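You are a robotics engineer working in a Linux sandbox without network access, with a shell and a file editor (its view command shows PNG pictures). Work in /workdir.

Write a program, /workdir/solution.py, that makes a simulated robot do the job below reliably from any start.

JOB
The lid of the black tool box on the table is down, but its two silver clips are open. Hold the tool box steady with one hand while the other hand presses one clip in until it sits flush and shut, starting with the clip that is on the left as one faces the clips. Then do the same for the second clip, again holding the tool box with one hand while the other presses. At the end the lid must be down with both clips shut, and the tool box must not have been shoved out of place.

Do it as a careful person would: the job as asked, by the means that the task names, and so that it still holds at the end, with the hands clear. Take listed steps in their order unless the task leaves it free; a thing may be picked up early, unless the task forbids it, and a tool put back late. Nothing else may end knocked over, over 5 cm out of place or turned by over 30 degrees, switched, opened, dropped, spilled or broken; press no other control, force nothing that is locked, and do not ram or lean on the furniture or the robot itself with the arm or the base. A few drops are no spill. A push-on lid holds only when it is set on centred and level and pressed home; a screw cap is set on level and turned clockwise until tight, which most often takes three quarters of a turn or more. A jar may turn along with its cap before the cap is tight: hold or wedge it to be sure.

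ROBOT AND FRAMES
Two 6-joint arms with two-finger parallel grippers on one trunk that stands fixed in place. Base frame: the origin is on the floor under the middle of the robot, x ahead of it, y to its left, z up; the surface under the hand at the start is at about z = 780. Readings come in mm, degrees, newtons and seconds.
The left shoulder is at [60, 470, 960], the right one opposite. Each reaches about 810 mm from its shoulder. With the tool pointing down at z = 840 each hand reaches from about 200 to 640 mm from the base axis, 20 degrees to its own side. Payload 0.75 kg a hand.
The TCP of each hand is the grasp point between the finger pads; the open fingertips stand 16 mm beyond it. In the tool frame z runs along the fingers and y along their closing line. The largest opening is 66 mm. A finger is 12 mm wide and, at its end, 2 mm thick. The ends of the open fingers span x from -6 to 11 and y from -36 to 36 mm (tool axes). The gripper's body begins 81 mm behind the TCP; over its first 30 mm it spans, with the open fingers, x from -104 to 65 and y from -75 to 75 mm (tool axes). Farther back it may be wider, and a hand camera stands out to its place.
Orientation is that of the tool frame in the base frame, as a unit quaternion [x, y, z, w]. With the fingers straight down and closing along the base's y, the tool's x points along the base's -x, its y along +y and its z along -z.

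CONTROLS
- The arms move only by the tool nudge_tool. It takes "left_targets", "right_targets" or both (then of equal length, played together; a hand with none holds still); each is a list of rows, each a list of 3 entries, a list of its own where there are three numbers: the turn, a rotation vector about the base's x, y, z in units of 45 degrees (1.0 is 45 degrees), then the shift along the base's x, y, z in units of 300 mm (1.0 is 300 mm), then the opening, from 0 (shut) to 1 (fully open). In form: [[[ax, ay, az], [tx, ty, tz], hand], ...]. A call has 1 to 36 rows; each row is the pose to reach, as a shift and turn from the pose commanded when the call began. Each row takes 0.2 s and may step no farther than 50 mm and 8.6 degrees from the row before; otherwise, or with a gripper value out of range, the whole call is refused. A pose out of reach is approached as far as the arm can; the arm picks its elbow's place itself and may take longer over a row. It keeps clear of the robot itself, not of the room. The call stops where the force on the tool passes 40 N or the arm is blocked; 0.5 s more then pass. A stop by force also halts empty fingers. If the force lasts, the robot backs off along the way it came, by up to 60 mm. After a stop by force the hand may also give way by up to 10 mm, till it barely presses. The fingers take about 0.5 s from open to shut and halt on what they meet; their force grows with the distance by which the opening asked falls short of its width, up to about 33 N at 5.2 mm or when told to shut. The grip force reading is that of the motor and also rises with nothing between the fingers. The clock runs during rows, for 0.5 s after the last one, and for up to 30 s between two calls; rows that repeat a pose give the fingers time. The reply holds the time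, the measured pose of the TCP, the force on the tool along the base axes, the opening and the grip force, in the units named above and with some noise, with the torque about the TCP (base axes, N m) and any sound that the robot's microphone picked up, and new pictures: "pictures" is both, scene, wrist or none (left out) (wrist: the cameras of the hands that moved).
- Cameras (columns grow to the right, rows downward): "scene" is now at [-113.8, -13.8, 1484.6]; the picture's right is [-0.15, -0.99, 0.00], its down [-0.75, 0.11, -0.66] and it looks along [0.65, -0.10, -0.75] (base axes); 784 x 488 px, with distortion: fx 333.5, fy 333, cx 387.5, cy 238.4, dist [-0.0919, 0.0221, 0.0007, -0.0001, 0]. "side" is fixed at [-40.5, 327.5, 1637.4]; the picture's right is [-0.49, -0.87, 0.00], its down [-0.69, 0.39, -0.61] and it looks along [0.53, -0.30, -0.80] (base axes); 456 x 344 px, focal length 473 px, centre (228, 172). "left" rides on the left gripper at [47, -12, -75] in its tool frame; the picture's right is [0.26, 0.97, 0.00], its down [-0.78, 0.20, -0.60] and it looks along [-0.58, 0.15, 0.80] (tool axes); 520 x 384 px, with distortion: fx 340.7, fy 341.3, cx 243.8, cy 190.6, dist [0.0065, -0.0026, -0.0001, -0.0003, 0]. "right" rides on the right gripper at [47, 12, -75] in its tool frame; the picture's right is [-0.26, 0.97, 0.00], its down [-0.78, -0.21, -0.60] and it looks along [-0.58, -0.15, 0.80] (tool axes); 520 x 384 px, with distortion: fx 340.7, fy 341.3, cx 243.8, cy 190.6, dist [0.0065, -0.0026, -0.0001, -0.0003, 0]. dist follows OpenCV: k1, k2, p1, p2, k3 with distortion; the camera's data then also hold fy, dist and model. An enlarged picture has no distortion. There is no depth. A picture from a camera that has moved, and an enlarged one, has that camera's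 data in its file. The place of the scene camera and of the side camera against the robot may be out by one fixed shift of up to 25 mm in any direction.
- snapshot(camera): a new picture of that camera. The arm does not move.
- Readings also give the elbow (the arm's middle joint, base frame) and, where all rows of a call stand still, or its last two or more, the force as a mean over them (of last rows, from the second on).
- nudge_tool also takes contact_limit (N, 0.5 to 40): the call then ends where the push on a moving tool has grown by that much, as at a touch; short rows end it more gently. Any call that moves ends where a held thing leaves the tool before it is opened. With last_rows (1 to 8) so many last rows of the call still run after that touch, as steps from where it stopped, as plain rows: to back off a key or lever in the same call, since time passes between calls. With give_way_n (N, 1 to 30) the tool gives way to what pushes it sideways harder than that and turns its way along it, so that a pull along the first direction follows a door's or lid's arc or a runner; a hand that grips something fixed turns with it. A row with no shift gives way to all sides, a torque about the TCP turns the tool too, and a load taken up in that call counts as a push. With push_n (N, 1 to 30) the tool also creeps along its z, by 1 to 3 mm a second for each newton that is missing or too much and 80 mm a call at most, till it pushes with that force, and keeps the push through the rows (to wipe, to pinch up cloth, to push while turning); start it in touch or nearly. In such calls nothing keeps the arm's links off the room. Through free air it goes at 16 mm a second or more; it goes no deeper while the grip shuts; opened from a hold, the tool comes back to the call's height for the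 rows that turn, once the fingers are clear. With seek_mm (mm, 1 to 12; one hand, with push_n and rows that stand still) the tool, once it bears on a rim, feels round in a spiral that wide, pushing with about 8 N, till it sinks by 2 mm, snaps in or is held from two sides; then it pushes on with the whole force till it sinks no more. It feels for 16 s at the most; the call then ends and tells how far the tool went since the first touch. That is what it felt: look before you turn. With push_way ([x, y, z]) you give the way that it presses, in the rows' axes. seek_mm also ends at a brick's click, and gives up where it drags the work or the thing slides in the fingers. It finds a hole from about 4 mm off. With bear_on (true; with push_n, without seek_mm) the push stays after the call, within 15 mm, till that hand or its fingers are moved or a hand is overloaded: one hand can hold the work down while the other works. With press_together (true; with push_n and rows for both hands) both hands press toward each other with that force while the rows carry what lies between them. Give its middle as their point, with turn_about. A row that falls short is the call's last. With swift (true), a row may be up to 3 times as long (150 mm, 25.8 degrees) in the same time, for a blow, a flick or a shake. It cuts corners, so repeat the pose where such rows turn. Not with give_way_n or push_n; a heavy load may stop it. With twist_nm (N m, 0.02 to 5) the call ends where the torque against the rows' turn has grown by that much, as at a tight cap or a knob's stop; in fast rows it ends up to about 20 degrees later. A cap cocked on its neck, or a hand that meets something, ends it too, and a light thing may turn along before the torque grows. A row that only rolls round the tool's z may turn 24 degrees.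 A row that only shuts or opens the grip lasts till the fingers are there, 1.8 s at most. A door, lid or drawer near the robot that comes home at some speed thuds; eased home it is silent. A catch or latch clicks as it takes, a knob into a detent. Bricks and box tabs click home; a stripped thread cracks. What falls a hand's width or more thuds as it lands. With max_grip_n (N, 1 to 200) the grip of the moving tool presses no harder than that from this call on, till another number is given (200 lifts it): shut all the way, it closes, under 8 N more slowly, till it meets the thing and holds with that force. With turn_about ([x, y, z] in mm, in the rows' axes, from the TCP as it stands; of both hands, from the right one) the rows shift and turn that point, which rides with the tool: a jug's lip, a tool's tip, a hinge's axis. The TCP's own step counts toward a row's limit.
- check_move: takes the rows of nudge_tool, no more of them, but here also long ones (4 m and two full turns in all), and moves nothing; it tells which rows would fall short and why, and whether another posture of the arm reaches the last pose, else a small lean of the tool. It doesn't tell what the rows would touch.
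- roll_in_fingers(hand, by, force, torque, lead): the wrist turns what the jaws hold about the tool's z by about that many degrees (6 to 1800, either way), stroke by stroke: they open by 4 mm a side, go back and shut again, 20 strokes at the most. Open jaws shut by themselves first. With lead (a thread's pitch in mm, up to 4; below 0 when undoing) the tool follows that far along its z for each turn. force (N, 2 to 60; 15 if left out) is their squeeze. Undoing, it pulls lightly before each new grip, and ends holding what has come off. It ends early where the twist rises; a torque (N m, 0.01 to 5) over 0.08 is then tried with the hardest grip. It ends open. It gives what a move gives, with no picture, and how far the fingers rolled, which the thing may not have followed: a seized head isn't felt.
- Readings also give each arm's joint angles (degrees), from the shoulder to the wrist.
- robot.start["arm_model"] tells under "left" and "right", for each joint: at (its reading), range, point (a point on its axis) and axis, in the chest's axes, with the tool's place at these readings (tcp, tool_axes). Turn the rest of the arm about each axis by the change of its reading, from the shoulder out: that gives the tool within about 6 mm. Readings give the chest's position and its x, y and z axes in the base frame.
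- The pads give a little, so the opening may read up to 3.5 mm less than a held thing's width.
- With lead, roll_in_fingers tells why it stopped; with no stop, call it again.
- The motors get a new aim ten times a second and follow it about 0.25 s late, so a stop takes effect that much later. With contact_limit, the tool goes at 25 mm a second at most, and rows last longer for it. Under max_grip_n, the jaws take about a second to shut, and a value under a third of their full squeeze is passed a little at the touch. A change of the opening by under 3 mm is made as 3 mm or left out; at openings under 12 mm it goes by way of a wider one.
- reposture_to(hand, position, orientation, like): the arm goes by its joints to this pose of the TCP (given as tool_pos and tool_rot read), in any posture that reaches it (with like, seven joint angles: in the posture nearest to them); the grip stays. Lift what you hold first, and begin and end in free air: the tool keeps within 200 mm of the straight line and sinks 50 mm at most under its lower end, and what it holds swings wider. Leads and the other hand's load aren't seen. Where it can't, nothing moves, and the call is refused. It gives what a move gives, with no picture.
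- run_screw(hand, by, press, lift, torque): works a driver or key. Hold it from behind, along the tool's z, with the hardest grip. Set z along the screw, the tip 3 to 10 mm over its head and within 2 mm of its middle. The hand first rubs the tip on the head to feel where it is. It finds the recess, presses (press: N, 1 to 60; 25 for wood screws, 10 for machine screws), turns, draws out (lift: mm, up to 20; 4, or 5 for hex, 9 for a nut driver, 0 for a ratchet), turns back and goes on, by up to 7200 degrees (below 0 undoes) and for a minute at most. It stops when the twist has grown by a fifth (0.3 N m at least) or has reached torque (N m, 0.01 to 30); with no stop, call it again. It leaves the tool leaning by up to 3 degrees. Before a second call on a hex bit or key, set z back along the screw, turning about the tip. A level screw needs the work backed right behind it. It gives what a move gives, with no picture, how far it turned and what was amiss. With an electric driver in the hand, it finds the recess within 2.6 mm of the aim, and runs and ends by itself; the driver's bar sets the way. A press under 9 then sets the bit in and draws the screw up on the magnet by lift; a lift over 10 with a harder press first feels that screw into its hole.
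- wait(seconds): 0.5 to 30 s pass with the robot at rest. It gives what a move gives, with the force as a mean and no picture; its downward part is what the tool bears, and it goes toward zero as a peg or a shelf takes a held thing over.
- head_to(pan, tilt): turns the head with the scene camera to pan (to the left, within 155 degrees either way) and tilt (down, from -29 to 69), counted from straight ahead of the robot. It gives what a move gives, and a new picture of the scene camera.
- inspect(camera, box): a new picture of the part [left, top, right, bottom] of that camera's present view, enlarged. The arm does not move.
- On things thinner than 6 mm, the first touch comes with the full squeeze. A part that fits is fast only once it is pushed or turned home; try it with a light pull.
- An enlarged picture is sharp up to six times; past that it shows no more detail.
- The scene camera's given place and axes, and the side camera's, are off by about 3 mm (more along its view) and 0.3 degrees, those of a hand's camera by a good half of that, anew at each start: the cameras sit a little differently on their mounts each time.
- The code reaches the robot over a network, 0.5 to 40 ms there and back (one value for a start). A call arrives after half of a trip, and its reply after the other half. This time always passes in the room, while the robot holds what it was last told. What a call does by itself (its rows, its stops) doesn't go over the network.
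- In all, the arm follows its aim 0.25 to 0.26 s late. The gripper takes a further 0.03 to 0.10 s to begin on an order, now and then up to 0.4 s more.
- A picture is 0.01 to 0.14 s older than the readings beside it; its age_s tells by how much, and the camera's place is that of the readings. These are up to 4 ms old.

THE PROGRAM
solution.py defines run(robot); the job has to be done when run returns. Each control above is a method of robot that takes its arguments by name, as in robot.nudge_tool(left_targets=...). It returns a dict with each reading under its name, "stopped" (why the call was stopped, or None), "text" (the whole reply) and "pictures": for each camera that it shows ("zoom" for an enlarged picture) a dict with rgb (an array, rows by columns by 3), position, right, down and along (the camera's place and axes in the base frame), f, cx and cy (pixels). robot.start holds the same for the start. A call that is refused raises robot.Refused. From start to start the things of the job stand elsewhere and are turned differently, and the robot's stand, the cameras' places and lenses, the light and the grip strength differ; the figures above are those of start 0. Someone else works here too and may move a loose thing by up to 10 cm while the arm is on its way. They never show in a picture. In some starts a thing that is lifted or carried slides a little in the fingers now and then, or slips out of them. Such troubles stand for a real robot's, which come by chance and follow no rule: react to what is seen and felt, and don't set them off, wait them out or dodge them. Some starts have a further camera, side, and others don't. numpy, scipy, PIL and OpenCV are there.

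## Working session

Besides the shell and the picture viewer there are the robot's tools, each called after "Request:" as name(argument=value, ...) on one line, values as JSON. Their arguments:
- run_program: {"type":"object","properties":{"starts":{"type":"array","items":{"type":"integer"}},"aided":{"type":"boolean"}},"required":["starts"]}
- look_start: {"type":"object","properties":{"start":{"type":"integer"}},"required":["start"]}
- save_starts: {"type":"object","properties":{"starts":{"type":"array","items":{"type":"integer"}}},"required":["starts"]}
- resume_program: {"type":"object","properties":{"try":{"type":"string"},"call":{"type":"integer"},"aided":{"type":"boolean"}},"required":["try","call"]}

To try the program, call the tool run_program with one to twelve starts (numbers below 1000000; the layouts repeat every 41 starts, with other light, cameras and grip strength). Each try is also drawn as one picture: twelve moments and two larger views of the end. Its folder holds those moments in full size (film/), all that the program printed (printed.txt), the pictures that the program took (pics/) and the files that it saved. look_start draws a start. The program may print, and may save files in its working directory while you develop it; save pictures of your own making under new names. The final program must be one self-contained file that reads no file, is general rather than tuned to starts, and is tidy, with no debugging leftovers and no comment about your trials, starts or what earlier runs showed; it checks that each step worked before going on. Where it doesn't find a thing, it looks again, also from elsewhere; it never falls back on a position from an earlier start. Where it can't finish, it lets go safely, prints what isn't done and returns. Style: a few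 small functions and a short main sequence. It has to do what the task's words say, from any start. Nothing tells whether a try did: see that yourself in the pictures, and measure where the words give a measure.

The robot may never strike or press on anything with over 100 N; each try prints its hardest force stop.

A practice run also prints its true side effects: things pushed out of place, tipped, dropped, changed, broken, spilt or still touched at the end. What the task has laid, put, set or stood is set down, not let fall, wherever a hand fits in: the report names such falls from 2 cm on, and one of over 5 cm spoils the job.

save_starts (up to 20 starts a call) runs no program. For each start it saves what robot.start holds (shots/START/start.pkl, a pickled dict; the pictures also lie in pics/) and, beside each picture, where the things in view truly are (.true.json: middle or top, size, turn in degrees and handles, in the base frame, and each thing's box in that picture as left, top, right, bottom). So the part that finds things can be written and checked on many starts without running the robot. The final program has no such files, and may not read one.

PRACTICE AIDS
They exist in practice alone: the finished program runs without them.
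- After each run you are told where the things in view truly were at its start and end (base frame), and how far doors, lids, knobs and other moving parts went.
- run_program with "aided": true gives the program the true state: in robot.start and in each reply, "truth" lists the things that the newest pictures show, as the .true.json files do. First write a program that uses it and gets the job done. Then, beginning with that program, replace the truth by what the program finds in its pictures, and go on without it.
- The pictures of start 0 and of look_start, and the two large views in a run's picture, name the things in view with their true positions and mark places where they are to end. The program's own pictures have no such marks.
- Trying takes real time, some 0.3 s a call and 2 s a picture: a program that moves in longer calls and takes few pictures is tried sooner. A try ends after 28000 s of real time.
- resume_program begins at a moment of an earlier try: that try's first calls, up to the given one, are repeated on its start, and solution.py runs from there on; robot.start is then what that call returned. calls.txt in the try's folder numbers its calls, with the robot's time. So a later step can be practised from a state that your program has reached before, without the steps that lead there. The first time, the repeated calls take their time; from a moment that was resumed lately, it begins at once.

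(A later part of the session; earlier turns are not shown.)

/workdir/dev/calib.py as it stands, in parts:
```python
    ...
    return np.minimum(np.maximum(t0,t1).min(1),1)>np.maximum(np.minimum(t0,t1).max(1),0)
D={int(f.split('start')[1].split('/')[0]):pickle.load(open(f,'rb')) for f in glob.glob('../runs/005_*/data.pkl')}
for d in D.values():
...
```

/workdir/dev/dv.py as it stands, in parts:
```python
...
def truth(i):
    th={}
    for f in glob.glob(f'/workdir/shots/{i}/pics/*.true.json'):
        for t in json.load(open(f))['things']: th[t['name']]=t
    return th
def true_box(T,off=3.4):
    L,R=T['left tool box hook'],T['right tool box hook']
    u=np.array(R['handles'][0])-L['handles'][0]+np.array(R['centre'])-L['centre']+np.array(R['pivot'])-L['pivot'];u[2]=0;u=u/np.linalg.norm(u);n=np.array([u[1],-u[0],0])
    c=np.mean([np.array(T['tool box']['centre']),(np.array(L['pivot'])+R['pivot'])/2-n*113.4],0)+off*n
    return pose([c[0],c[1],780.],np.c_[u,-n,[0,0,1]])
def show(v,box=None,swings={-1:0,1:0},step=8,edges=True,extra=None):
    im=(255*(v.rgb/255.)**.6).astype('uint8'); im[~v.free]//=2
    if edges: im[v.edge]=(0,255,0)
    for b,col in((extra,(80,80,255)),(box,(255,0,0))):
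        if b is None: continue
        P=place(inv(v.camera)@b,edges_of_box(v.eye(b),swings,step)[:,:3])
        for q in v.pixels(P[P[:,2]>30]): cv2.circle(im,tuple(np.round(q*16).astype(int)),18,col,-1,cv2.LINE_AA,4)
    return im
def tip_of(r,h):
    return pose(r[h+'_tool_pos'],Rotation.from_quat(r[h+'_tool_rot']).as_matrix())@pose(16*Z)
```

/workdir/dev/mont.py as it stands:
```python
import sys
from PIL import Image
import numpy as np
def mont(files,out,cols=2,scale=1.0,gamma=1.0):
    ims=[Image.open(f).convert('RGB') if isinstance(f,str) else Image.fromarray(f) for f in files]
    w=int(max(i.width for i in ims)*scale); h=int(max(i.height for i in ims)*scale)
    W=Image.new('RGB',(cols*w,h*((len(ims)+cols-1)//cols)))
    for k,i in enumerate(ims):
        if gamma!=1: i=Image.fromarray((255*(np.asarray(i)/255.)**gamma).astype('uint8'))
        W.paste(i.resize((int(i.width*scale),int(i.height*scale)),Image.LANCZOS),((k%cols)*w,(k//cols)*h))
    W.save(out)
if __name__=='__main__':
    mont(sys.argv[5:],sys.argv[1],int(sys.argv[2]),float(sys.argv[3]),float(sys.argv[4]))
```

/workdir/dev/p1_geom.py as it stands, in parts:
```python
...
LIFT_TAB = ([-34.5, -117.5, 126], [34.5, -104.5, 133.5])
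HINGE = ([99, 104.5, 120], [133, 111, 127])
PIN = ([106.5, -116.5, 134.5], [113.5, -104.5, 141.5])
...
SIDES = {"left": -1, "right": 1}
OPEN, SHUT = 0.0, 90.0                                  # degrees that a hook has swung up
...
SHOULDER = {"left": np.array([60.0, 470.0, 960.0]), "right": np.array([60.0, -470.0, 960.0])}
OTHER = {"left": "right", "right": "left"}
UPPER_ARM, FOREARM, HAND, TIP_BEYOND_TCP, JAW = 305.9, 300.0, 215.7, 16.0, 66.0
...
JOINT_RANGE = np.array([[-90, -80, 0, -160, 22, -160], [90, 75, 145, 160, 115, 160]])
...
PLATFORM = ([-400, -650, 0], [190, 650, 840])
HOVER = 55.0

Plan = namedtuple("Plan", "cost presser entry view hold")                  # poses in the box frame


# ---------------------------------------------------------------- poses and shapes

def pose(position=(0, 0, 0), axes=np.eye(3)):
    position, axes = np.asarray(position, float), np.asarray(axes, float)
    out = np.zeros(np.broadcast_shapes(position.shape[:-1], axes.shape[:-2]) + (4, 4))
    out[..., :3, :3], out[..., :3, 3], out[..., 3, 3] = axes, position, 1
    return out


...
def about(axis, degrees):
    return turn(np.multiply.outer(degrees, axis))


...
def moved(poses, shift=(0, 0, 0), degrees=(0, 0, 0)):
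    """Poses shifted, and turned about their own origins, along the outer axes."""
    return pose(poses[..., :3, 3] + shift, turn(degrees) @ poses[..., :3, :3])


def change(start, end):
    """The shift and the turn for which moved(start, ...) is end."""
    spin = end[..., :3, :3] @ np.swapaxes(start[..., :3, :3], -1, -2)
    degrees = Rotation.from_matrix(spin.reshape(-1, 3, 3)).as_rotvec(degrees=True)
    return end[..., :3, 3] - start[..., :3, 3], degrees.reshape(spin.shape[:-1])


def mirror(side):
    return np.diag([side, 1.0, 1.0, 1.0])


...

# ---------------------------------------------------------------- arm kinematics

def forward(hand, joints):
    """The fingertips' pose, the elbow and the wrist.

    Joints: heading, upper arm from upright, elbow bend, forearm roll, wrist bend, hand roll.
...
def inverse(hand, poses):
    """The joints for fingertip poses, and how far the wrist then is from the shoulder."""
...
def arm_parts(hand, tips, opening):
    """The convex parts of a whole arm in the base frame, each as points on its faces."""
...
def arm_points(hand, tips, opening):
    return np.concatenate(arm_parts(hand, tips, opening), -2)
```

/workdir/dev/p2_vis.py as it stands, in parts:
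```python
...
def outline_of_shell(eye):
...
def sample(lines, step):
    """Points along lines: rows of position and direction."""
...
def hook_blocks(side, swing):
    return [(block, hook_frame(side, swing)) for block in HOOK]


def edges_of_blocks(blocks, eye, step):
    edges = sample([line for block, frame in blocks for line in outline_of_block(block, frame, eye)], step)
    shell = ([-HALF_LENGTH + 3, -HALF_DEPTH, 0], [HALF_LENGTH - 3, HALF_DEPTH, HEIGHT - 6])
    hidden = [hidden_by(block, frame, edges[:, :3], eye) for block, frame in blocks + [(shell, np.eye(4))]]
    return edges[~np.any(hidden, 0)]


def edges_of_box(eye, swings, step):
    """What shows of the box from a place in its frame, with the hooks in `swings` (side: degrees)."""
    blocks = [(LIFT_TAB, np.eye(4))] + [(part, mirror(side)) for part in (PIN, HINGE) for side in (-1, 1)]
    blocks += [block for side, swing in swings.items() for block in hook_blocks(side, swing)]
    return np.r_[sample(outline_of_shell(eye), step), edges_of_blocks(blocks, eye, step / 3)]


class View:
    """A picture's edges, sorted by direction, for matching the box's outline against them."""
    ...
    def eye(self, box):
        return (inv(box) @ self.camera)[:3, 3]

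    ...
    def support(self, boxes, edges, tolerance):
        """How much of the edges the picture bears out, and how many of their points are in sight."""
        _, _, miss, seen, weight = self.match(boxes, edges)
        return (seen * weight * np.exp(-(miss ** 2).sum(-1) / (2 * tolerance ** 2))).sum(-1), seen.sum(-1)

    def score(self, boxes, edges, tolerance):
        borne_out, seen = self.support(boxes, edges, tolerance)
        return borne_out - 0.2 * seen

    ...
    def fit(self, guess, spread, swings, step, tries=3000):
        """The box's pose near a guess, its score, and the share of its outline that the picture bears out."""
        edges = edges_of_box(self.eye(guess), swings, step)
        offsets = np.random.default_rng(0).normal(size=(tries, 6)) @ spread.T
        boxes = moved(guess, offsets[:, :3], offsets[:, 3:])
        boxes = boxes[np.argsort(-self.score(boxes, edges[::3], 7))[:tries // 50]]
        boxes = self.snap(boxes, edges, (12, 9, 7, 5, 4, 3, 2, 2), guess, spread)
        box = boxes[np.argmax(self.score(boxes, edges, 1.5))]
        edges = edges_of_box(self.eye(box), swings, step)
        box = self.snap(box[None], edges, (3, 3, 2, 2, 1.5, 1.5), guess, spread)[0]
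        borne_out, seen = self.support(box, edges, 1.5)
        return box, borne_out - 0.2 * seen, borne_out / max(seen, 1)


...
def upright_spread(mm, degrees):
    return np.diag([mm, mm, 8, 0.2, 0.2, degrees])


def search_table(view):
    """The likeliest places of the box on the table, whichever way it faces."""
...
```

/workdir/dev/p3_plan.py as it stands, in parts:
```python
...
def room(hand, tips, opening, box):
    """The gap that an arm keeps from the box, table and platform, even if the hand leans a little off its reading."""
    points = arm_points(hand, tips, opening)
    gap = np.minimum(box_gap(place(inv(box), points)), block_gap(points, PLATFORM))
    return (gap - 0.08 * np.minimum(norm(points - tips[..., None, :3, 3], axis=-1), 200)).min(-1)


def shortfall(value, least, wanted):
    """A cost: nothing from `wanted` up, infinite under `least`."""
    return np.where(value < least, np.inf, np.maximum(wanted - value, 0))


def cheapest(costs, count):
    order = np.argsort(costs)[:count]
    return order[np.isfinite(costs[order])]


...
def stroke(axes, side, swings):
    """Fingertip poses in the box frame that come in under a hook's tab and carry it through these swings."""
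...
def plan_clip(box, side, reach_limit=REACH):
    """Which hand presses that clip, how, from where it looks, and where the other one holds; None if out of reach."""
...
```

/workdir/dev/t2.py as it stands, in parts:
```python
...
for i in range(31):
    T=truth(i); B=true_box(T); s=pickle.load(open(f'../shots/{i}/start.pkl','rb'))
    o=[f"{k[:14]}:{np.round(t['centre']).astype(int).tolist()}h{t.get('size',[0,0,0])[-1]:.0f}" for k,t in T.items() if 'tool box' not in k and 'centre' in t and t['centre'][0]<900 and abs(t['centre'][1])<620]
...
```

```bash
cd /workdir/dev; cat > t6.py <<'E'
from dv import *
print({truth(i)['tool box']['centre'][2] for i in range(31)})
for f in sorted(glob.glob('../runs/005_*/data.pkl')):
    d=pickle.load(open(f,'rb')); T=true_box(d['truth']); t=time.time()
    v=View(d['scene']); b,sc,sh=search_table(v)
    z=View(d['box']); out=[]
    for flip in (0,180):
        g=moved(b,(0,0,0),flip*Z)
        bb,s2,sh2=z.fit(g,upright_spread(3,1),{-1:0,1:0},8,200)
        blocks = [(LIFT_TAB, np.eye(4))] + [(part, mirror(side)) for part in (PIN, HINGE) for side in (-1, 1)]+hook_blocks(-1,0)+hook_blocks(1,0)
        e=edges_of_blocks(blocks,z.eye(bb),2); a,n=z.support(bb,e,1.5)
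        out.append((abs(change(T,bb)[1][2])<90,round(s2),round(sh2,2),round(a),int(n),change(T,bb)[0]))
    out.sort(key=lambda o:-o[0])
    print(f[17:20],change(T,b)[0],out[0][1:],out[1][1:5],round(time.time()-t,1))
E
python3 t6.py; python3 dev/mont.py 2>/dev/null; python3 mont.py ../pics/m.png 1 2 0.6 ../start0/pics/000_side.png
```

```text
{842.0}Traceback (most recent call last):
  File "/workdir/dev/t6.py", line 13, in <module>
    out.sort(key=lambda o:-o[0])
    ~~~~~~~~^^^^^^^^^^^^^^^^^^^^
  File "/workdir/dev/t6.py", line 13, in <lambda>
    out.sort(key=lambda o:-o[0])
                          ^^^^^
TypeError: The numpy boolean negative, the `-` operator, is not supported, use the `~` operator or the logical_not function instead.
```

View /workdir/pics/m.png

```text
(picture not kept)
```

```bash
cd /workdir; cut -c1-200 runs/011_start14/printed.txt
```

```text
0 [0.86 3.38 2.27] -0.7 ([461.0, 31.0, 842.0], 71.0) -0.0 11.7 [9.4, -3.3, 8.4] -0.3
(16, 0) [-0.44  2.88  1.17] 12.9 ([461.0, 31.0, 842.0], 71.0) -0.0 15.9 [14.3, -4.9, 9.4] -1.12
(24, -35) [ 21.96 -13.92   1.47] 20.5 ([483.0, 14.0, 842.0], 78.0) -0.0 16.1 [-23.9, 16.7, 0.9] -0.7
(32, 35) [-24.04  16.18   2.37] 31.0 ([439.0, 42.0, 842.0], 92.0) -0.0 14.5 [19.8, -9.7, 6.7] -0.91
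(40, -35) [ 24.06 -13.12   2.77] 37.7 ([487.0, 14.0, 842.0], 104.0) -0.0 12.0 [-23.5, 16.5, 0.6] -0.27
(42, 0) [6.06 0.28 3.27] 40.8 ([470.0, 26.0, 842.0], 107.0) -0.0 11.9 [21.9, -18.0, 8.1] -0.71
(8, 0) [ 2.16  5.08 -0.53] 10.6 ([465.0, 29.0, 842.0], 107.0) -0.0 20.8 [-20.0, 13.5, -0.3] 1.36
(0, 35) [-25.34  11.88  -1.43] 2.7 ([438.0, 35.0, 842.0], 100.0) -0.0 21.7 [23.3, -18.7, 6.9] 0.92
(-8, -35) [15.86 -4.72 -0.33] -5.5 ([476.0, 22.0, 842.0], 89.0) -0.0 20.1 [-16.2, 8.2, 0.0] 1.18
(-16, 35) [-39.14  20.68  -2.43] -12.1 ([422.0, 45.0, 842.0], 77.0) -0.0 17.1 [27.1, -16.5, 8.4] 0.41
(-16, 0) [-17.04   8.08  -2.03] -14.1 ([442.0, 34.0, 842.0], 72.0) -0.0 15.2 [-30.1, 18.7, 0.3] 0.94
```

```bash
cd /workdir/dev; sed -i 's/-o\[0\])/not o[0])/' t6.py; python3 t6.py
```

```text
{842.0}
0/d [ -1.4 -16.2  -6.5] (126, np.float64(0.71), 63, 96, array([ -1.3, -17.7,  -8.3])) (141, np.float64(0.48), 168, 452) 4.0
1/d [-10.9  10.7  -3.5] (254, np.float64(0.63), 251, 430, array([-11.2,  10.7,  -4.2])) (132, np.float64(0.58), 17, 96) 4.0
10/ [-12.8  -0.7  -3.1] (160, np.float64(0.71), 86, 133, array([-12.7,  -0.8,  -4. ])) (101, np.float64(0.55), 6, 95) 4.0
13/ [  9.6 -19.2  -3.1] (228, np.float64(0.59), 244, 418, array([  8. , -17.6,  -4.8])) (137, np.float64(0.59), 28, 96) 4.2
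19/ [  8.4 -10.3  -2.3] (253, np.float64(0.64), 273, 444, array([  8.3, -10.5,  -2.8])) (117, np.float64(0.56), 14, 96) 4.3
2/d [11.   4.3  3.6] (150, np.float64(0.69), 54, 103, array([10.9,  4.4,  3.2])) (116, np.float64(0.57), 10, 104) 4.2
26/ [-7.8  8.  -1.7] (159, np.float64(0.71), 76, 122, array([-6.9,  7.7, -3.6])) (115, np.float64(0.51), 39, 214) 4.3
3/d [ 20.1 -13.6  -3. ] (143, np.float64(0.67), 43, 96, array([ 21.4, -13.5,  -4.8])) (67, np.float64(0.32), 9, 433) 4.2
4/d [-9.8 12.7 -5.7] (239, np.float64(0.6), 241, 429, array([-9.9, 12.8, -7.3])) (123, np.float64(0.55), 15, 96) 4.2
5/d [ 6.1 18.9 -2.7] (226, np.float64(0.65), 209, 367, array([ 5.8, 18.8, -2.8])) (130, np.float64(0.66), 15, 65) 4.2
6/d [19.5 -8.2 -6.7] (160, np.float64(0.65), 51, 96, array([20.1, -8. , -8.1])) (178, np.float64(0.5), 139, 412) 4.0
9/d [-5.  13.8 -2.6] (165, np.float64(0.67), 42, 96, array([-3.5, 13.9, -4.7])) (96, np.float64(0.36), 18, 429) 4.1
```

```bash
cd /workdir/dev; python3 - <<'E'
s=open('p2_vis.py').read()
s=s.replace('''def edges_of_box(eye, swings, step):
    """What shows of the box from a place in its frame, with the hooks in `swings` (side: degrees)."""
    blocks = [(LIFT_TAB, np.eye(4))] + [(part, mirror(side)) for part in (PIN, HINGE) for side in (-1, 1)]
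    blocks += [block for side, swing in swings.items() for block in hook_blocks(side, swing)]
    return np.r_[sample(outline_of_shell(eye), step), edges_of_blocks(blocks, eye, step / 3)]
''','''def edges_of_fittings(eye, swings, step):
    blocks = [(LIFT_TAB, np.eye(4))] + [(part, mirror(side)) for part in (PIN, HINGE) for side in (-1, 1)]
    return edges_of_blocks(blocks + [block for hook in swings.items() for block in hook_blocks(*hook)], eye, step)


def edges_of_box(eye, swings, step):
    """What shows of the box from a place in its frame, with the hooks in `swings` (side: degrees)."""
    return np.r_[sample(outline_of_shell(eye), step), edges_of_fittings(eye, swings, step / 3)]
''')
s=s.replace('''    def score(self, boxes, edges, tolerance):''','''    def share(self, box, edges, tolerance=1.5):
        borne_out, seen = self.support(box, edges, tolerance)
        return borne_out / (seen + 5)

    def score(self, boxes, edges, tolerance):''')
s=s.replace('''        borne_out, seen = self.support(box, edges, 1.5)
        return box, borne_out - 0.2 * seen, borne_out / max(seen, 1)
''','''        return box, self.score(box, edges, 1.5), self.share(box, edges)
''')
s+='''

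def face_the_right_way(view, box, swings):
    """Of the box and the box turned round, the one whose clips and hinges are where the picture has them."""
    ways = []
    for guess in (box, moved(box, degrees=180 * Z)):
        fitted = view.fit(guess, upright_spread(3, 1), swings, 8, 200)[0]
        edges = edges_of_fittings(view.eye(fitted), swings, 2)
        ways.append((view.share(fitted, edges[np.abs(edges[:, 3]) < 0.5]), fitted))
    return max(ways, key=lambda way: way[0])[1]


def read_swing(view, box, side):
    """How far a hook has swung up, and the share of its outline that the picture bears out there."""
    swings = np.arange(OPEN - 6, SHUT + 9, 1.5)
    outlines = [edges_of_blocks(hook_blocks(side, swing), view.eye(box), 1.5) for swing in swings]
    best = np.argmax([view.score(box, edges, 2) for edges in outlines])
    return swings[best], view.share(box, outlines[best], 2)
'''
open('p2_vis.py','w').write(s)
E
cat >> p3_plan.py <<'E'


def plan_route(hand, start, goal, opening, box, other_arm):
    """Poses along which an arm gets from start to goal by its joints, well clear of the box and the other arm."""
    random = np.random.default_rng(0)
    ends = inverse(hand, np.array([start, goal]))[0]
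    vias = ends + random.normal((0, -14, 0, 0, 0, 0), (7, 12, 14, 12, 14, 12), (150, 2, 6))
    vias = np.clip(vias, JOINT_RANGE[0] + 30 * np.eye(6)[2], JOINT_RANGE[1])
    corners = np.concatenate([np.tile(ends[0], (150, 1, 1)), vias, np.tile(ends[1], (150, 1, 1))], 1)
    tips = forward(hand, polyline(corners, (6, 14, 8))[:, 1:-1])[0]
    cost = 0.03 * np.abs(np.diff(corners, axis=1)).sum((1, 2))
    gaps = np.array([room(hand, route, opening, box) for route in tips])
    least = min(room(hand, np.array([start, goal]), opening, box).min() - 3, 25)
    cost += (0.1 * shortfall(gaps, least, 80)).sum(1)
    order = cheapest(cost, 40)
    apart = cKDTree(other_arm).query(arm_points(hand, tips[order], opening), distance_upper_bound=100)[0].min(-1)
    cost = cost[order] + (0.1 * shortfall(apart, 30, 100)).sum(1)
    if not np.isfinite(cost).any():
        raise Trouble(f"the {hand} arm has no free way")
    corners = corners[order[cost.argmin()]]
    travel = np.abs(np.diff(corners, axis=0)) @ (1, 1, 0.8, 0.5, 0.5, 0.4)
    return forward(hand, polyline(corners, 1 + (travel / 2.2).astype(int)))[0]
E
python3 - <<'E'
s=open('/workdir/dev/p1_geom.py').read()
s=s.replace('''def mirror(side):''','''def line(start, end, step):
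    """Poses from start to end, at most `step` mm and 5 degrees apart."""
    shift, degrees = change(start, end)
    parts = np.linspace(0, 1, 2 + int(max(norm(shift) / step, norm(degrees) / 5)))[:, None]
    return moved(start, parts * shift, parts * degrees)


def polyline(corners, counts):
    """Rows that go evenly from each corner to the next in so many steps."""
    legs = [np.linspace(corners[..., i, :], corners[..., i + 1, :], count, endpoint=False, axis=-2)
            for i, count in enumerate(counts)]
    return np.concatenate(legs + [corners[..., -1:, :]], -2)


def mirror(side):''')
s=s.replace('''# poses in the box frame
''','''# poses in the box frame


class Trouble(Exception):
    """A step did not work out."""
''')
open('/workdir/dev/p1_geom.py','w').write(s)
E
cat > p4_robot.py <<'E'

# ---------------------------------------------------------------- moving and looking

class Rig:
    """The robot, and what is known so far of the box."""

    def __init__(self, robot):
        self.robot, self.reading = robot, dict(robot.start)
        self.opening = {hand: JAW for hand in SHOULDER}
        self.swings = {side: OPEN for side in SIDES.values()}
        self.scene_shift = np.zeros(3)
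        self.box = self.home = None

    def call(self, control, **arguments):
        try:
            reply = getattr(self.robot, control)(**arguments)
        except self.robot.Refused as refusal:
            raise Trouble(f"{control} was refused: {refusal}") from refusal
        self.reading.update(reply)
        return reply

    def tip(self, hand):
        axes = Rotation.from_quat(self.reading[f"{hand}_tool_rot"]).as_matrix()
        return pose(self.reading[f"{hand}_tool_pos"], axes) @ pose(TIP_BEYOND_TCP * Z)

    def follow(self, hand, tips, **options):
        """Takes a hand along poses, the first of which is where it is."""
        tcps = tips @ pose(-TIP_BEYOND_TCP * Z)
        for first in range(0, len(tcps) - 1, 24):
            shifts, turns = change(tcps[first], tcps[first + 1:first + 25])
            rows = [[(degrees / 45).tolist(), (shift / 300).tolist(), self.opening[hand] / JAW]
                    for shift, degrees in zip(shifts, turns)]
            stopped = self.call("nudge_tool", **{f"{hand}_targets": rows}, **options)["stopped"]
            if stopped or norm(change(self.tip(hand), tips[first + len(rows)])[0]) > 60:
                raise Trouble(f"the {hand} hand was held up ({stopped})")

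    def stay(self, hand, rows, **options):
        self.follow(hand, np.tile(self.tip(hand), (rows + 1, 1, 1)), **options)

    def set_opening(self, hand, opening):
        if opening != self.opening[hand]:
            self.opening[hand] = opening
            self.stay(hand, 3)

    def settle(self, hand, goal, within, step=12, tries=8):
        """Goes straight to a pose, making up for what the soft joints leave over."""
        for _ in range(tries):
            shift, degrees = change(self.tip(hand), goal)
            if norm(shift) < within and norm(degrees) < 2:
                return
            self.follow(hand, line(self.tip(hand), goal, step))
        if norm(change(self.tip(hand), goal)[0]) > within + 8:
            raise Trouble(f"the {hand} hand does not get to its place")

    def travel(self, hand, goal, opening):
        self.set_opening(hand, opening)
        if norm(change(self.tip(hand), goal)[0]) > 25:
            other = arm_points(OTHER[hand], self.tip(OTHER[hand]), self.opening[OTHER[hand]])
            self.follow(hand, plan_route(hand, self.tip(hand), goal, opening, self.box, other))
        self.settle(hand, goal, 8)

    def park(self, hand):
        self.travel(hand, PARK[hand], self.opening[hand])

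    def view(self, camera, around=None):
        """A new picture, enlarged around some points if these are given, with the arms masked out."""
        if around is None:
            picture = self.call("snapshot", camera=camera)["pictures"][camera]
        else:
            picture = self.call("inspect", camera=camera, box=around)["pictures"]["zoom"]
        arms = {hand: arm_parts(hand, self.tip(hand), self.opening[hand]) for hand in SHOULDER}
        if camera == "scene":
            return View({**picture, "position": picture["position"] + self.scene_shift}, arms["left"] + arms["right"])
        return View(picture, arms[camera][:2] + arms[OTHER[camera]])

    def look(self, hand, swings, mm=12, degrees=3):
        """The box as a hand's camera finds it, in that hand's readings, with the picture and how well it fits."""
        view, lever = self.view(hand), self.box[:3, 3] - self.tip(hand)[:3, 3]
        spread = np.diag([mm] * 3 + [degrees] * 3).astype(float)
        spread[:3, 3:] = np.radians(degrees) * np.cross(np.eye(3), lever).T
        seen, _, share = view.fit(self.box, spread, swings, 4)
        return view, seen, share

    def bearings(self, hand, seen):
        """For a box seen by a hand: the upright box, and the twist of that hand's readings against its true pose."""
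        tip = self.tip(hand)
        true = self.box @ inv(seen) @ tip
        return moved(self.box, tip[:3, 3] - true[:3, 3]), pose(axes=true[:3, :3].T @ tip[:3, :3])
E
python3 - <<'E'
s=open('/workdir/dev/p1_geom.py').read()
s=s.replace("HOVER = 55.0\n","HOVER = 55.0\n")
s=s.replace('''# ---------------------------------------------------------------- arm kinematics
''','''# ---------------------------------------------------------------- arm kinematics

PARK = {hand: pose((240, 430 * np.sign(at[1]), 1154), about(Y, 180)) for hand, at in SHOULDER.items()}

''')
open('/workdir/dev/p1_geom.py','w').write(s)
E
cat > x1.py <<'E'

# ---- dev experiment
import pickle
np.set_printoptions(precision=1,suppress=True,linewidth=170)
def true_box(T,off=3.4):
    L,R=T['left tool box hook'],T['right tool box hook']
    u=np.array(R['pivot'])-L['pivot'];u[2]=0;u=u/np.linalg.norm(u);n=np.array([u[1],-u[0],0])
    c=np.mean([np.array(T['tool box']['centre']),(np.array(L['pivot'])+R['pivot'])/2-n*113.4],0)+off*n
    return pose([c[0],c[1],780.],np.c_[u,-n,[0,0,1]])
LOG=[]
def tell(r):
    return {t['name'][:5]+t['name'][-4:]:(t.get('now') if 'now' in t else (t['centre'][:2],t['yaw'])) for t in r.get('truth',[]) if 'tool box' in t['name']}
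def run(robot):
    rig=Rig(robot)
    rig.box=box=true_box({t['name']:t for t in robot.start['truth']})
    oc=rig.call
    def call(c,**a):
        r=oc(c,**a); LOG.append((c,a,dict(r),dict(rig.opening),dict(rig.swings))); return r
    rig.call=call
    try:
        for h in SHOULDER: rig.park(h)
        for side in (-1,1):
            p=plan_clip(box,side); h=p.presser; o=OTHER[h]
            rig.travel(o,moved(box@p.hold,HOVER*Z),JAW)
            v,seen,sh=rig.look(o,rig.swings); b,tw=rig.bearings(o,seen); print('hover look',round(sh,2),change(box,b)[0],change(np.eye(4),tw)[1])
            rig.travel(h,box@p.view,JAW)
            rig.set_opening(o,0)
            rig.settle(o,moved(box@p.hold,15*Z),4)
            rig.stay(o,10,push_n=10,push_way=[0,0,-1],bear_on=True); print('hold',change(box@p.hold,rig.tip(o))[0],p.hold[:3,2],rig.reading.get(o+'_still pressing with'))
            v,seen,sh=rig.look(h,rig.swings); b,tw=rig.bearings(h,seen); print('look',round(sh,2),change(box,b)[0],change(np.eye(4),tw)[1],read_swing(v,seen,side),p.entry[:3,2])
            S=b@stroke(p.entry[:3,:3],side,np.arange(0,91,10))@tw
            rig.set_opening(h,0)
            rig.settle(h,S[0],2.5)
            rig.settle(h,line(S[0],S[1],14)[1],3)
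            for k,t in enumerate(S[1:-2]):
                rig.settle(h,t,3,tries=5)
                if k%2==0: r=rig.call('snapshot',camera=h); print(k,(inv(b)@rig.tip(h))[:3,3],(inv(b)@t)[:3,3],tell(r))
            for N in (3,6):
                rig.stay(h,8,push_n=N,push_way=(-side*box[:3,0]).tolist()); r=rig.call('snapshot',camera=h); print('push',N,(inv(b)@rig.tip(h))[:3,3],(inv(b)@S[-1])[:3,3],tell(r))
            rig.settle(h,moved(rig.tip(h),box[:3,:3]@(side*8,-12,0)),4)
            rig.settle(h,moved(rig.tip(h),box[:3,:3]@(0,-20,0)),4)
            rig.settle(h,box@p.view,5)
            rig.set_opening(h,JAW)
            rig.swings[side]=SHUT
            v,seen,sh=rig.look(h,rig.swings); b,tw=rig.bearings(h,seen); print('look',round(sh,2),change(box,b)[0],change(np.eye(4),tw)[1],read_swing(v,seen,side),tell(rig.reading))
            rig.settle(o,moved(rig.tip(o),HOVER*Z),8)
            rig.park(h); rig.park(o)
    except Trouble as e: print('TROUBLE',e)
    pickle.dump((box,LOG),open('log.pkl','wb'))
E
cat > mk.sh <<'E'
#!/bin/sh
cd /workdir/dev; cat p[0-9]*.py "$@" > ../solution.py
E
chmod +x mk.sh; ./mk.sh x1.py; cat > t7.py <<'E'
from dv import *
for i in (19,13,6,15):
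    s=pickle.load(open(f'../shots/{i}/start.pkl','rb')); B=true_box(truth(i))
    p=plan_clip(B,-1); h=p.presser;o=OTHER[h]
    for hh,a,b,oth in ((h,tip_of(s,h),PARK[h],tip_of(s,o)),(o,PARK[o],moved(B@p.hold,HOVER*Z),PARK[h]),(h,PARK[h],B@p.view,B@p.hold)):
        t=time.time(); R=plan_route(hh,a,b,JAW,B,arm_points(OTHER[hh],oth,0)); d,w=change(R[:-1],R[1:])
        print(i,hh,len(R),norm(d,axis=1).max().round(),norm(w,axis=1).max().round(1),room(hh,R,JAW,B)[::len(R)//10].round(),round(time.time()-t,1))
E
python3 t7.py
```

```text
19 left 86 7.0 1.4 [62. 70. 70. 70. 70. 70. 70. 70. 70. 70. 70.] 0.6
19 right 66 11.0 1.7 [70. 70. 70. 70. 70. 70. 70. 70. 70. 70. 70.] 0.6
19 left 121 10.0 1.4 [70. 70. 70. 70. 70. 70. 70. 70. 70. 70. 39.] 0.6
13 left 60 8.0 1.6 [70. 70. 70. 70. 70. 70. 70. 70. 70. 70.] 0.6
13 right 66 10.0 1.7 [70. 70. 70. 70. 70. 70. 70. 70. 70. 70. 70.] 0.6
13 left 102 13.0 1.6 [70. 70. 70. 70. 70. 70. 70. 70. 70. 70. 45.] 0.6
6 right 53 9.0 2.9 [70. 70. 70. 70. 70. 70. 70. 70. 70. 70. 70.] 0.6
6 left 90 11.0 1.6 [70. 70. 70. 70. 70. 70. 70. 70. 70. 70.] 0.6
6 right 66 9.0 2.3 [70. 70. 70. 70. 70. 70. 70. 70. 70. 70. 60.] 0.6
15 left 74 7.0 1.4 [70. 70. 70. 70. 70. 70. 70. 70. 70. 70. 70.] 0.6
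15 right 80 12.0 1.6 [70. 70. 70. 70. 70. 70. 70. 70. 70. 70.] 0.6
15 left 104 15.0 1.8 [70. 70. 70. 70. 70. 70. 70. 70. 70. 70. 57.] 0.6
```

```bash
cd /workdir/dev; python3 - <<'E'
s=open('p3_plan.py').read()
s=s.replace('''    vias = ends + random.normal((0, -14, 0, 0, 0, 0), (7, 12, 14, 12, 14, 12), (150, 2, 6))
''','''    vias = ends + random.normal((0, -14, 0, 0, 0, 0), (7, 12, 14, 10, 12, 8), (150, 2, 6)) * random.uniform(0, 1.6, (150, 2, 1))
''')
s=s.replace("shortfall(gaps, least, 80)","shortfall(gaps, least, 70)")
a=s.index("    corners = corners[order[cost.argmin()]]")
s=s[:a]+'''    route = forward(hand, polyline(corners[order[cost.argmin()]], (100, 300, 100)))[0]
    shifts, turns = change(route[:-1], route[1:])
    rows = np.cumsum(np.maximum(norm(shifts, axis=1) / 24, norm(turns, axis=1) / 5))
    return route[np.r_[np.searchsorted(rows, np.arange(0, rows[-1])), -1]]
'''
open('p3_plan.py','w').write(s)
E
python3 t7.py; ./mk.sh x1.py
```

```text
19 left 20 24.0 5.1 [62. 70. 70. 70. 70. 70. 70. 70. 70. 70.] 0.6
19 right 19 25.0 4.4 [70. 70. 70. 70. 70. 70. 70. 70. 70. 70. 70. 70. 70. 70. 70. 70. 70. 65. 52.] 0.6
19 left 35 25.0 5.2 [70. 70. 70. 70. 70. 70. 70. 70. 70. 70. 70. 42.] 0.6
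13 left 16 25.0 1.6 [70. 70. 70. 70. 70. 70. 70. 70. 70. 70. 70. 70. 70. 70. 70. 70.] 0.6
13 right 18 26.0 4.8 [70. 70. 70. 70. 70. 70. 70. 70. 70. 70. 70. 70. 70. 70. 70. 70. 64. 52.] 0.6
13 left 31 26.0 5.2 [70. 70. 70. 70. 70. 70. 70. 70. 70. 70. 40.] 0.6
6 right 12 24.0 3.8 [70. 70. 70. 70. 70. 70. 70. 70. 70. 70. 70. 70.] 0.5
6 left 29 27.0 5.0 [70. 70. 70. 70. 70. 70. 70. 70. 70. 70. 70. 70. 70. 62. 34.] 0.6
6 right 25 26.0 5.1 [70. 70. 70. 70. 70. 70. 70. 70. 70. 70. 70. 63. 39.] 0.6
15 left 19 25.0 1.6 [70. 70. 70. 70. 70. 70. 70. 70. 70. 70. 70. 70. 70. 70. 70. 70. 70. 70. 70.] 0.5
15 right 29 26.0 5.1 [70. 70. 70. 70. 70. 70. 70. 70. 70. 70. 70. 70. 70. 70. 36.] 0.6
15 left 40 28.0 5.2 [70. 70. 70. 70. 70. 70. 70. 70. 70. 70.] 0.5
```

Request:
run_program(starts=[19], aided=true)

```text
start 19: the program ran to its end; ended at 147 s after 104 calls; force stops 0; side effects: none; picture: runs/012_start19/film.png
truly, at the start (base frame, mm): tool box middle [508.0, -82.0, 842.0], turned -90.0 degrees; left tool box hook middle [393.0, 50.0, 870.0], turned to 90.0 degrees (shut 0.0, open 90.0); right tool box hook middle [393.0, -214.0, 870.0], turned to 90.0 degrees (shut 0.0, open 90.0); tool box lid middle [503.0, -82.0, 946.0], turned to -0.0 degrees (shut 0.0, open 105.0)
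truly, at the end (base frame, mm): tool box middle [509.0, -82.0, 842.0], turned -90.0 degrees; left tool box hook middle [394.0, 36.0, 900.0], turned to 0.1 degrees (shut 0.0, open 90.0); right tool box hook middle [395.0, -201.0, 900.0], turned to 0.0 degrees (shut 0.0, open 90.0)
truly, parts that move: left tool box hook turns from 0 (shut) to 90 (open) degrees: 90 at the start, -0 to 90 on the way, 0.1 at the end; right tool box hook turns from 0 (shut) to 90 (open) degrees: 90 at the start, -0 to 90 on the way, 0 at the end; tool box lid turns from 0 (shut) to 105 (open) degrees: -0 at the start, -0 to -0 on the way, -0 at the end
ghthook': 90.0, 'tool  lid': -0.0}
2 [-150.3 -115.4   69.2] [-150.  -114.9   67.1] {'tool  box': ([509.0, -82.0], -90.0), 'left hook': 76.7, 'righthook': 90.0, 'tool  lid': -0.0}
4 [-159.9 -116.4   79.9] [-160.5 -114.9   78.5] {'tool  box': ([509.0, -82.0], -90.0), 'left hook': 56.9, 'righthook': 90.0, 'tool  lid': -0.0}
6 [-164.4 -114.1   95.1] [-165.2 -114.9   96.1] {'tool  box': ([509.0, -82.0], -90.0), 'left hook': 35.6, 'righthook': 90.0, 'tool  lid': -0.0}
8 [-158.2 -114.5  116.8] [-159.5 -114.9  116.2] {'tool  box': ([509.0, -82.0], -90.0), 'left hook': 15.8, 'righthook': 90.0, 'tool  lid': -0.0}
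push 3 [-143.6 -112.9  134. ] [-142.9 -114.9  132. ] {'tool  box': ([509.0, -82.0], -90.0), 'left hook': 4.0, 'righthook': 90.0, 'tool  lid': -0.0}
push 6 [-140.6 -113.2  134.8] [-142.9 -114.9  132. ] {'tool  box': ([509.0, -82.0], -90.0), 'left hook': -0.0, 'righthook': 90.0, 'tool  lid': -0.0}
look 0.55 [ 2.   6.8 -6.2] [ 2.1  1.3 -6. ] (np.float64(90.0), np.float64(0.49222268129208274)) {'tool  box': ([509.0, -82.0], -90.0), 'left hook': 0.0, 'righthook': 90.0, 'tool  lid': -0.0}
hover look 0.63 [-8.5 -0.5 -6.6] [ 1.9 -2.5 -3.8]
hold [ 1.6 -1.8  4.1] [ 0.4  0.3 -0.9] 10
look 0.6 [-3.2 -0.1 -2.2] [-0.6  0.8  0.3] (np.float64(1.5), np.float64(0.5756208243972807)) [ 0.2  0.8 -0.5]
0 [ 143.3 -115.1   54.2] [ 144.  -114.9   53. ] {'tool  box': ([509.0, -82.0], -90.0), 'left hook': 0.1, 'righthook': 90.0, 'tool  lid': -0.0}
2 [ 149.1 -116.5   67.3] [ 150.  -114.9   67.1] {'tool  box': ([509.0, -82.0], -90.0), 'left hook': 0.1, 'righthook': 86.8, 'tool  lid': -0.0}
4 [ 162.5 -114.2   77.5] [ 160.5 -114.9   78.5] {'tool  box': ([509.0, -82.0], -90.0), 'left hook': 0.1, 'righthook': 67.6, 'tool  lid': -0.0}
6 [ 166.7 -114.3   95.2] [ 165.2 -114.9   96.1] {'tool  box': ([509.0, -82.0], -90.0), 'left hook': 0.1, 'righthook': 48.5, 'tool  lid': -0.0}
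8 [ 158.6 -115.2  116.6] [ 159.5 -114.9  116.2] {'tool  box': ([509.0, -82.0], -90.0), 'left hook': 0.1, 'righthook': 27.4, 'tool  lid': -0.0}
push 3 [ 144.2 -114.6  128.5] [ 142.9 -114.9  132. ] {'tool  box': ([509.0, -82.0], -90.0), 'left hook': 0.1, 'righthook': 7.2, 'tool  lid': -0.0}
push 6 [ 139.1 -114.6  130.5] [ 142.9 -114.9  132. ] {'tool  box': ([509.0, -82.0], -90.0), 'left hook': 0.1, 'righthook': -0.0, 'tool  lid': -0.0}
look 0.56 [-2.4 -1.3 -1.9] [-0.6  0.6  0.2] (np.float64(90.0), np.float64(0.4690853876033023)) {'tool  box': ([509.0, -82.0], -90.0), 'left hook': 0.1, 'righthook': 0.0, 'tool  lid': -0.0}
```

```bash
cd /workdir/dev; head -5 ../runs/012_start19/printed.txt | cut -c1-200; cat > t8.py <<'E'
from dv import *
box,LOG=pickle.load(open(sys.argv[1]+'/log.pkl','rb'))
class Fake:
    class Refused(Exception): pass
    start=LOG[0][2]
ims=[]
for c,a,r,op,sw in LOG:
    if c=='snapshot' and op[a['camera']]>60:
        h=a['camera']; f=Fake(); f.snapshot=lambda **k:r; rig=Rig(f); rig.reading.update(r); rig.box=box; rig.opening=op
        v,seen,sh=rig.look(h,sw); ims.append(show(v,seen,sw,5,edges=False))
mont(ims,'../pics/m.png',3)
E
python3 t8.py ../runs/012_start19
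```

```text
hover look 0.57 [ 2.3  1.2 -0.2] [-0.5 -0.4 -0.1]
hold [ 0.3  0.3 -1.6] [ 0.  0. -1.] 10
look 0.58 [ 3.   5.9 -7.1] [ 2.   1.5 -6.2] (np.float64(0.0), np.float64(0.5905009328962502)) [-0.2  0.8 -0.5]
0 [-144.7 -115.1   52.9] [-144.  -114.9   53. ] {'tool  box': ([509.0, -82.0], -90.0), 'left hook': 90.0, 'righthook': 90.0, 'tool  lid': -0.0}
2 [-150.3 -115.4   69.2] [-150.  -114.9   67.1] {'tool  box': ([509.0, -82.0], -90.0), 'left hook': 76.7, 'righthook': 90.0, 'tool  lid': -0.0}
```

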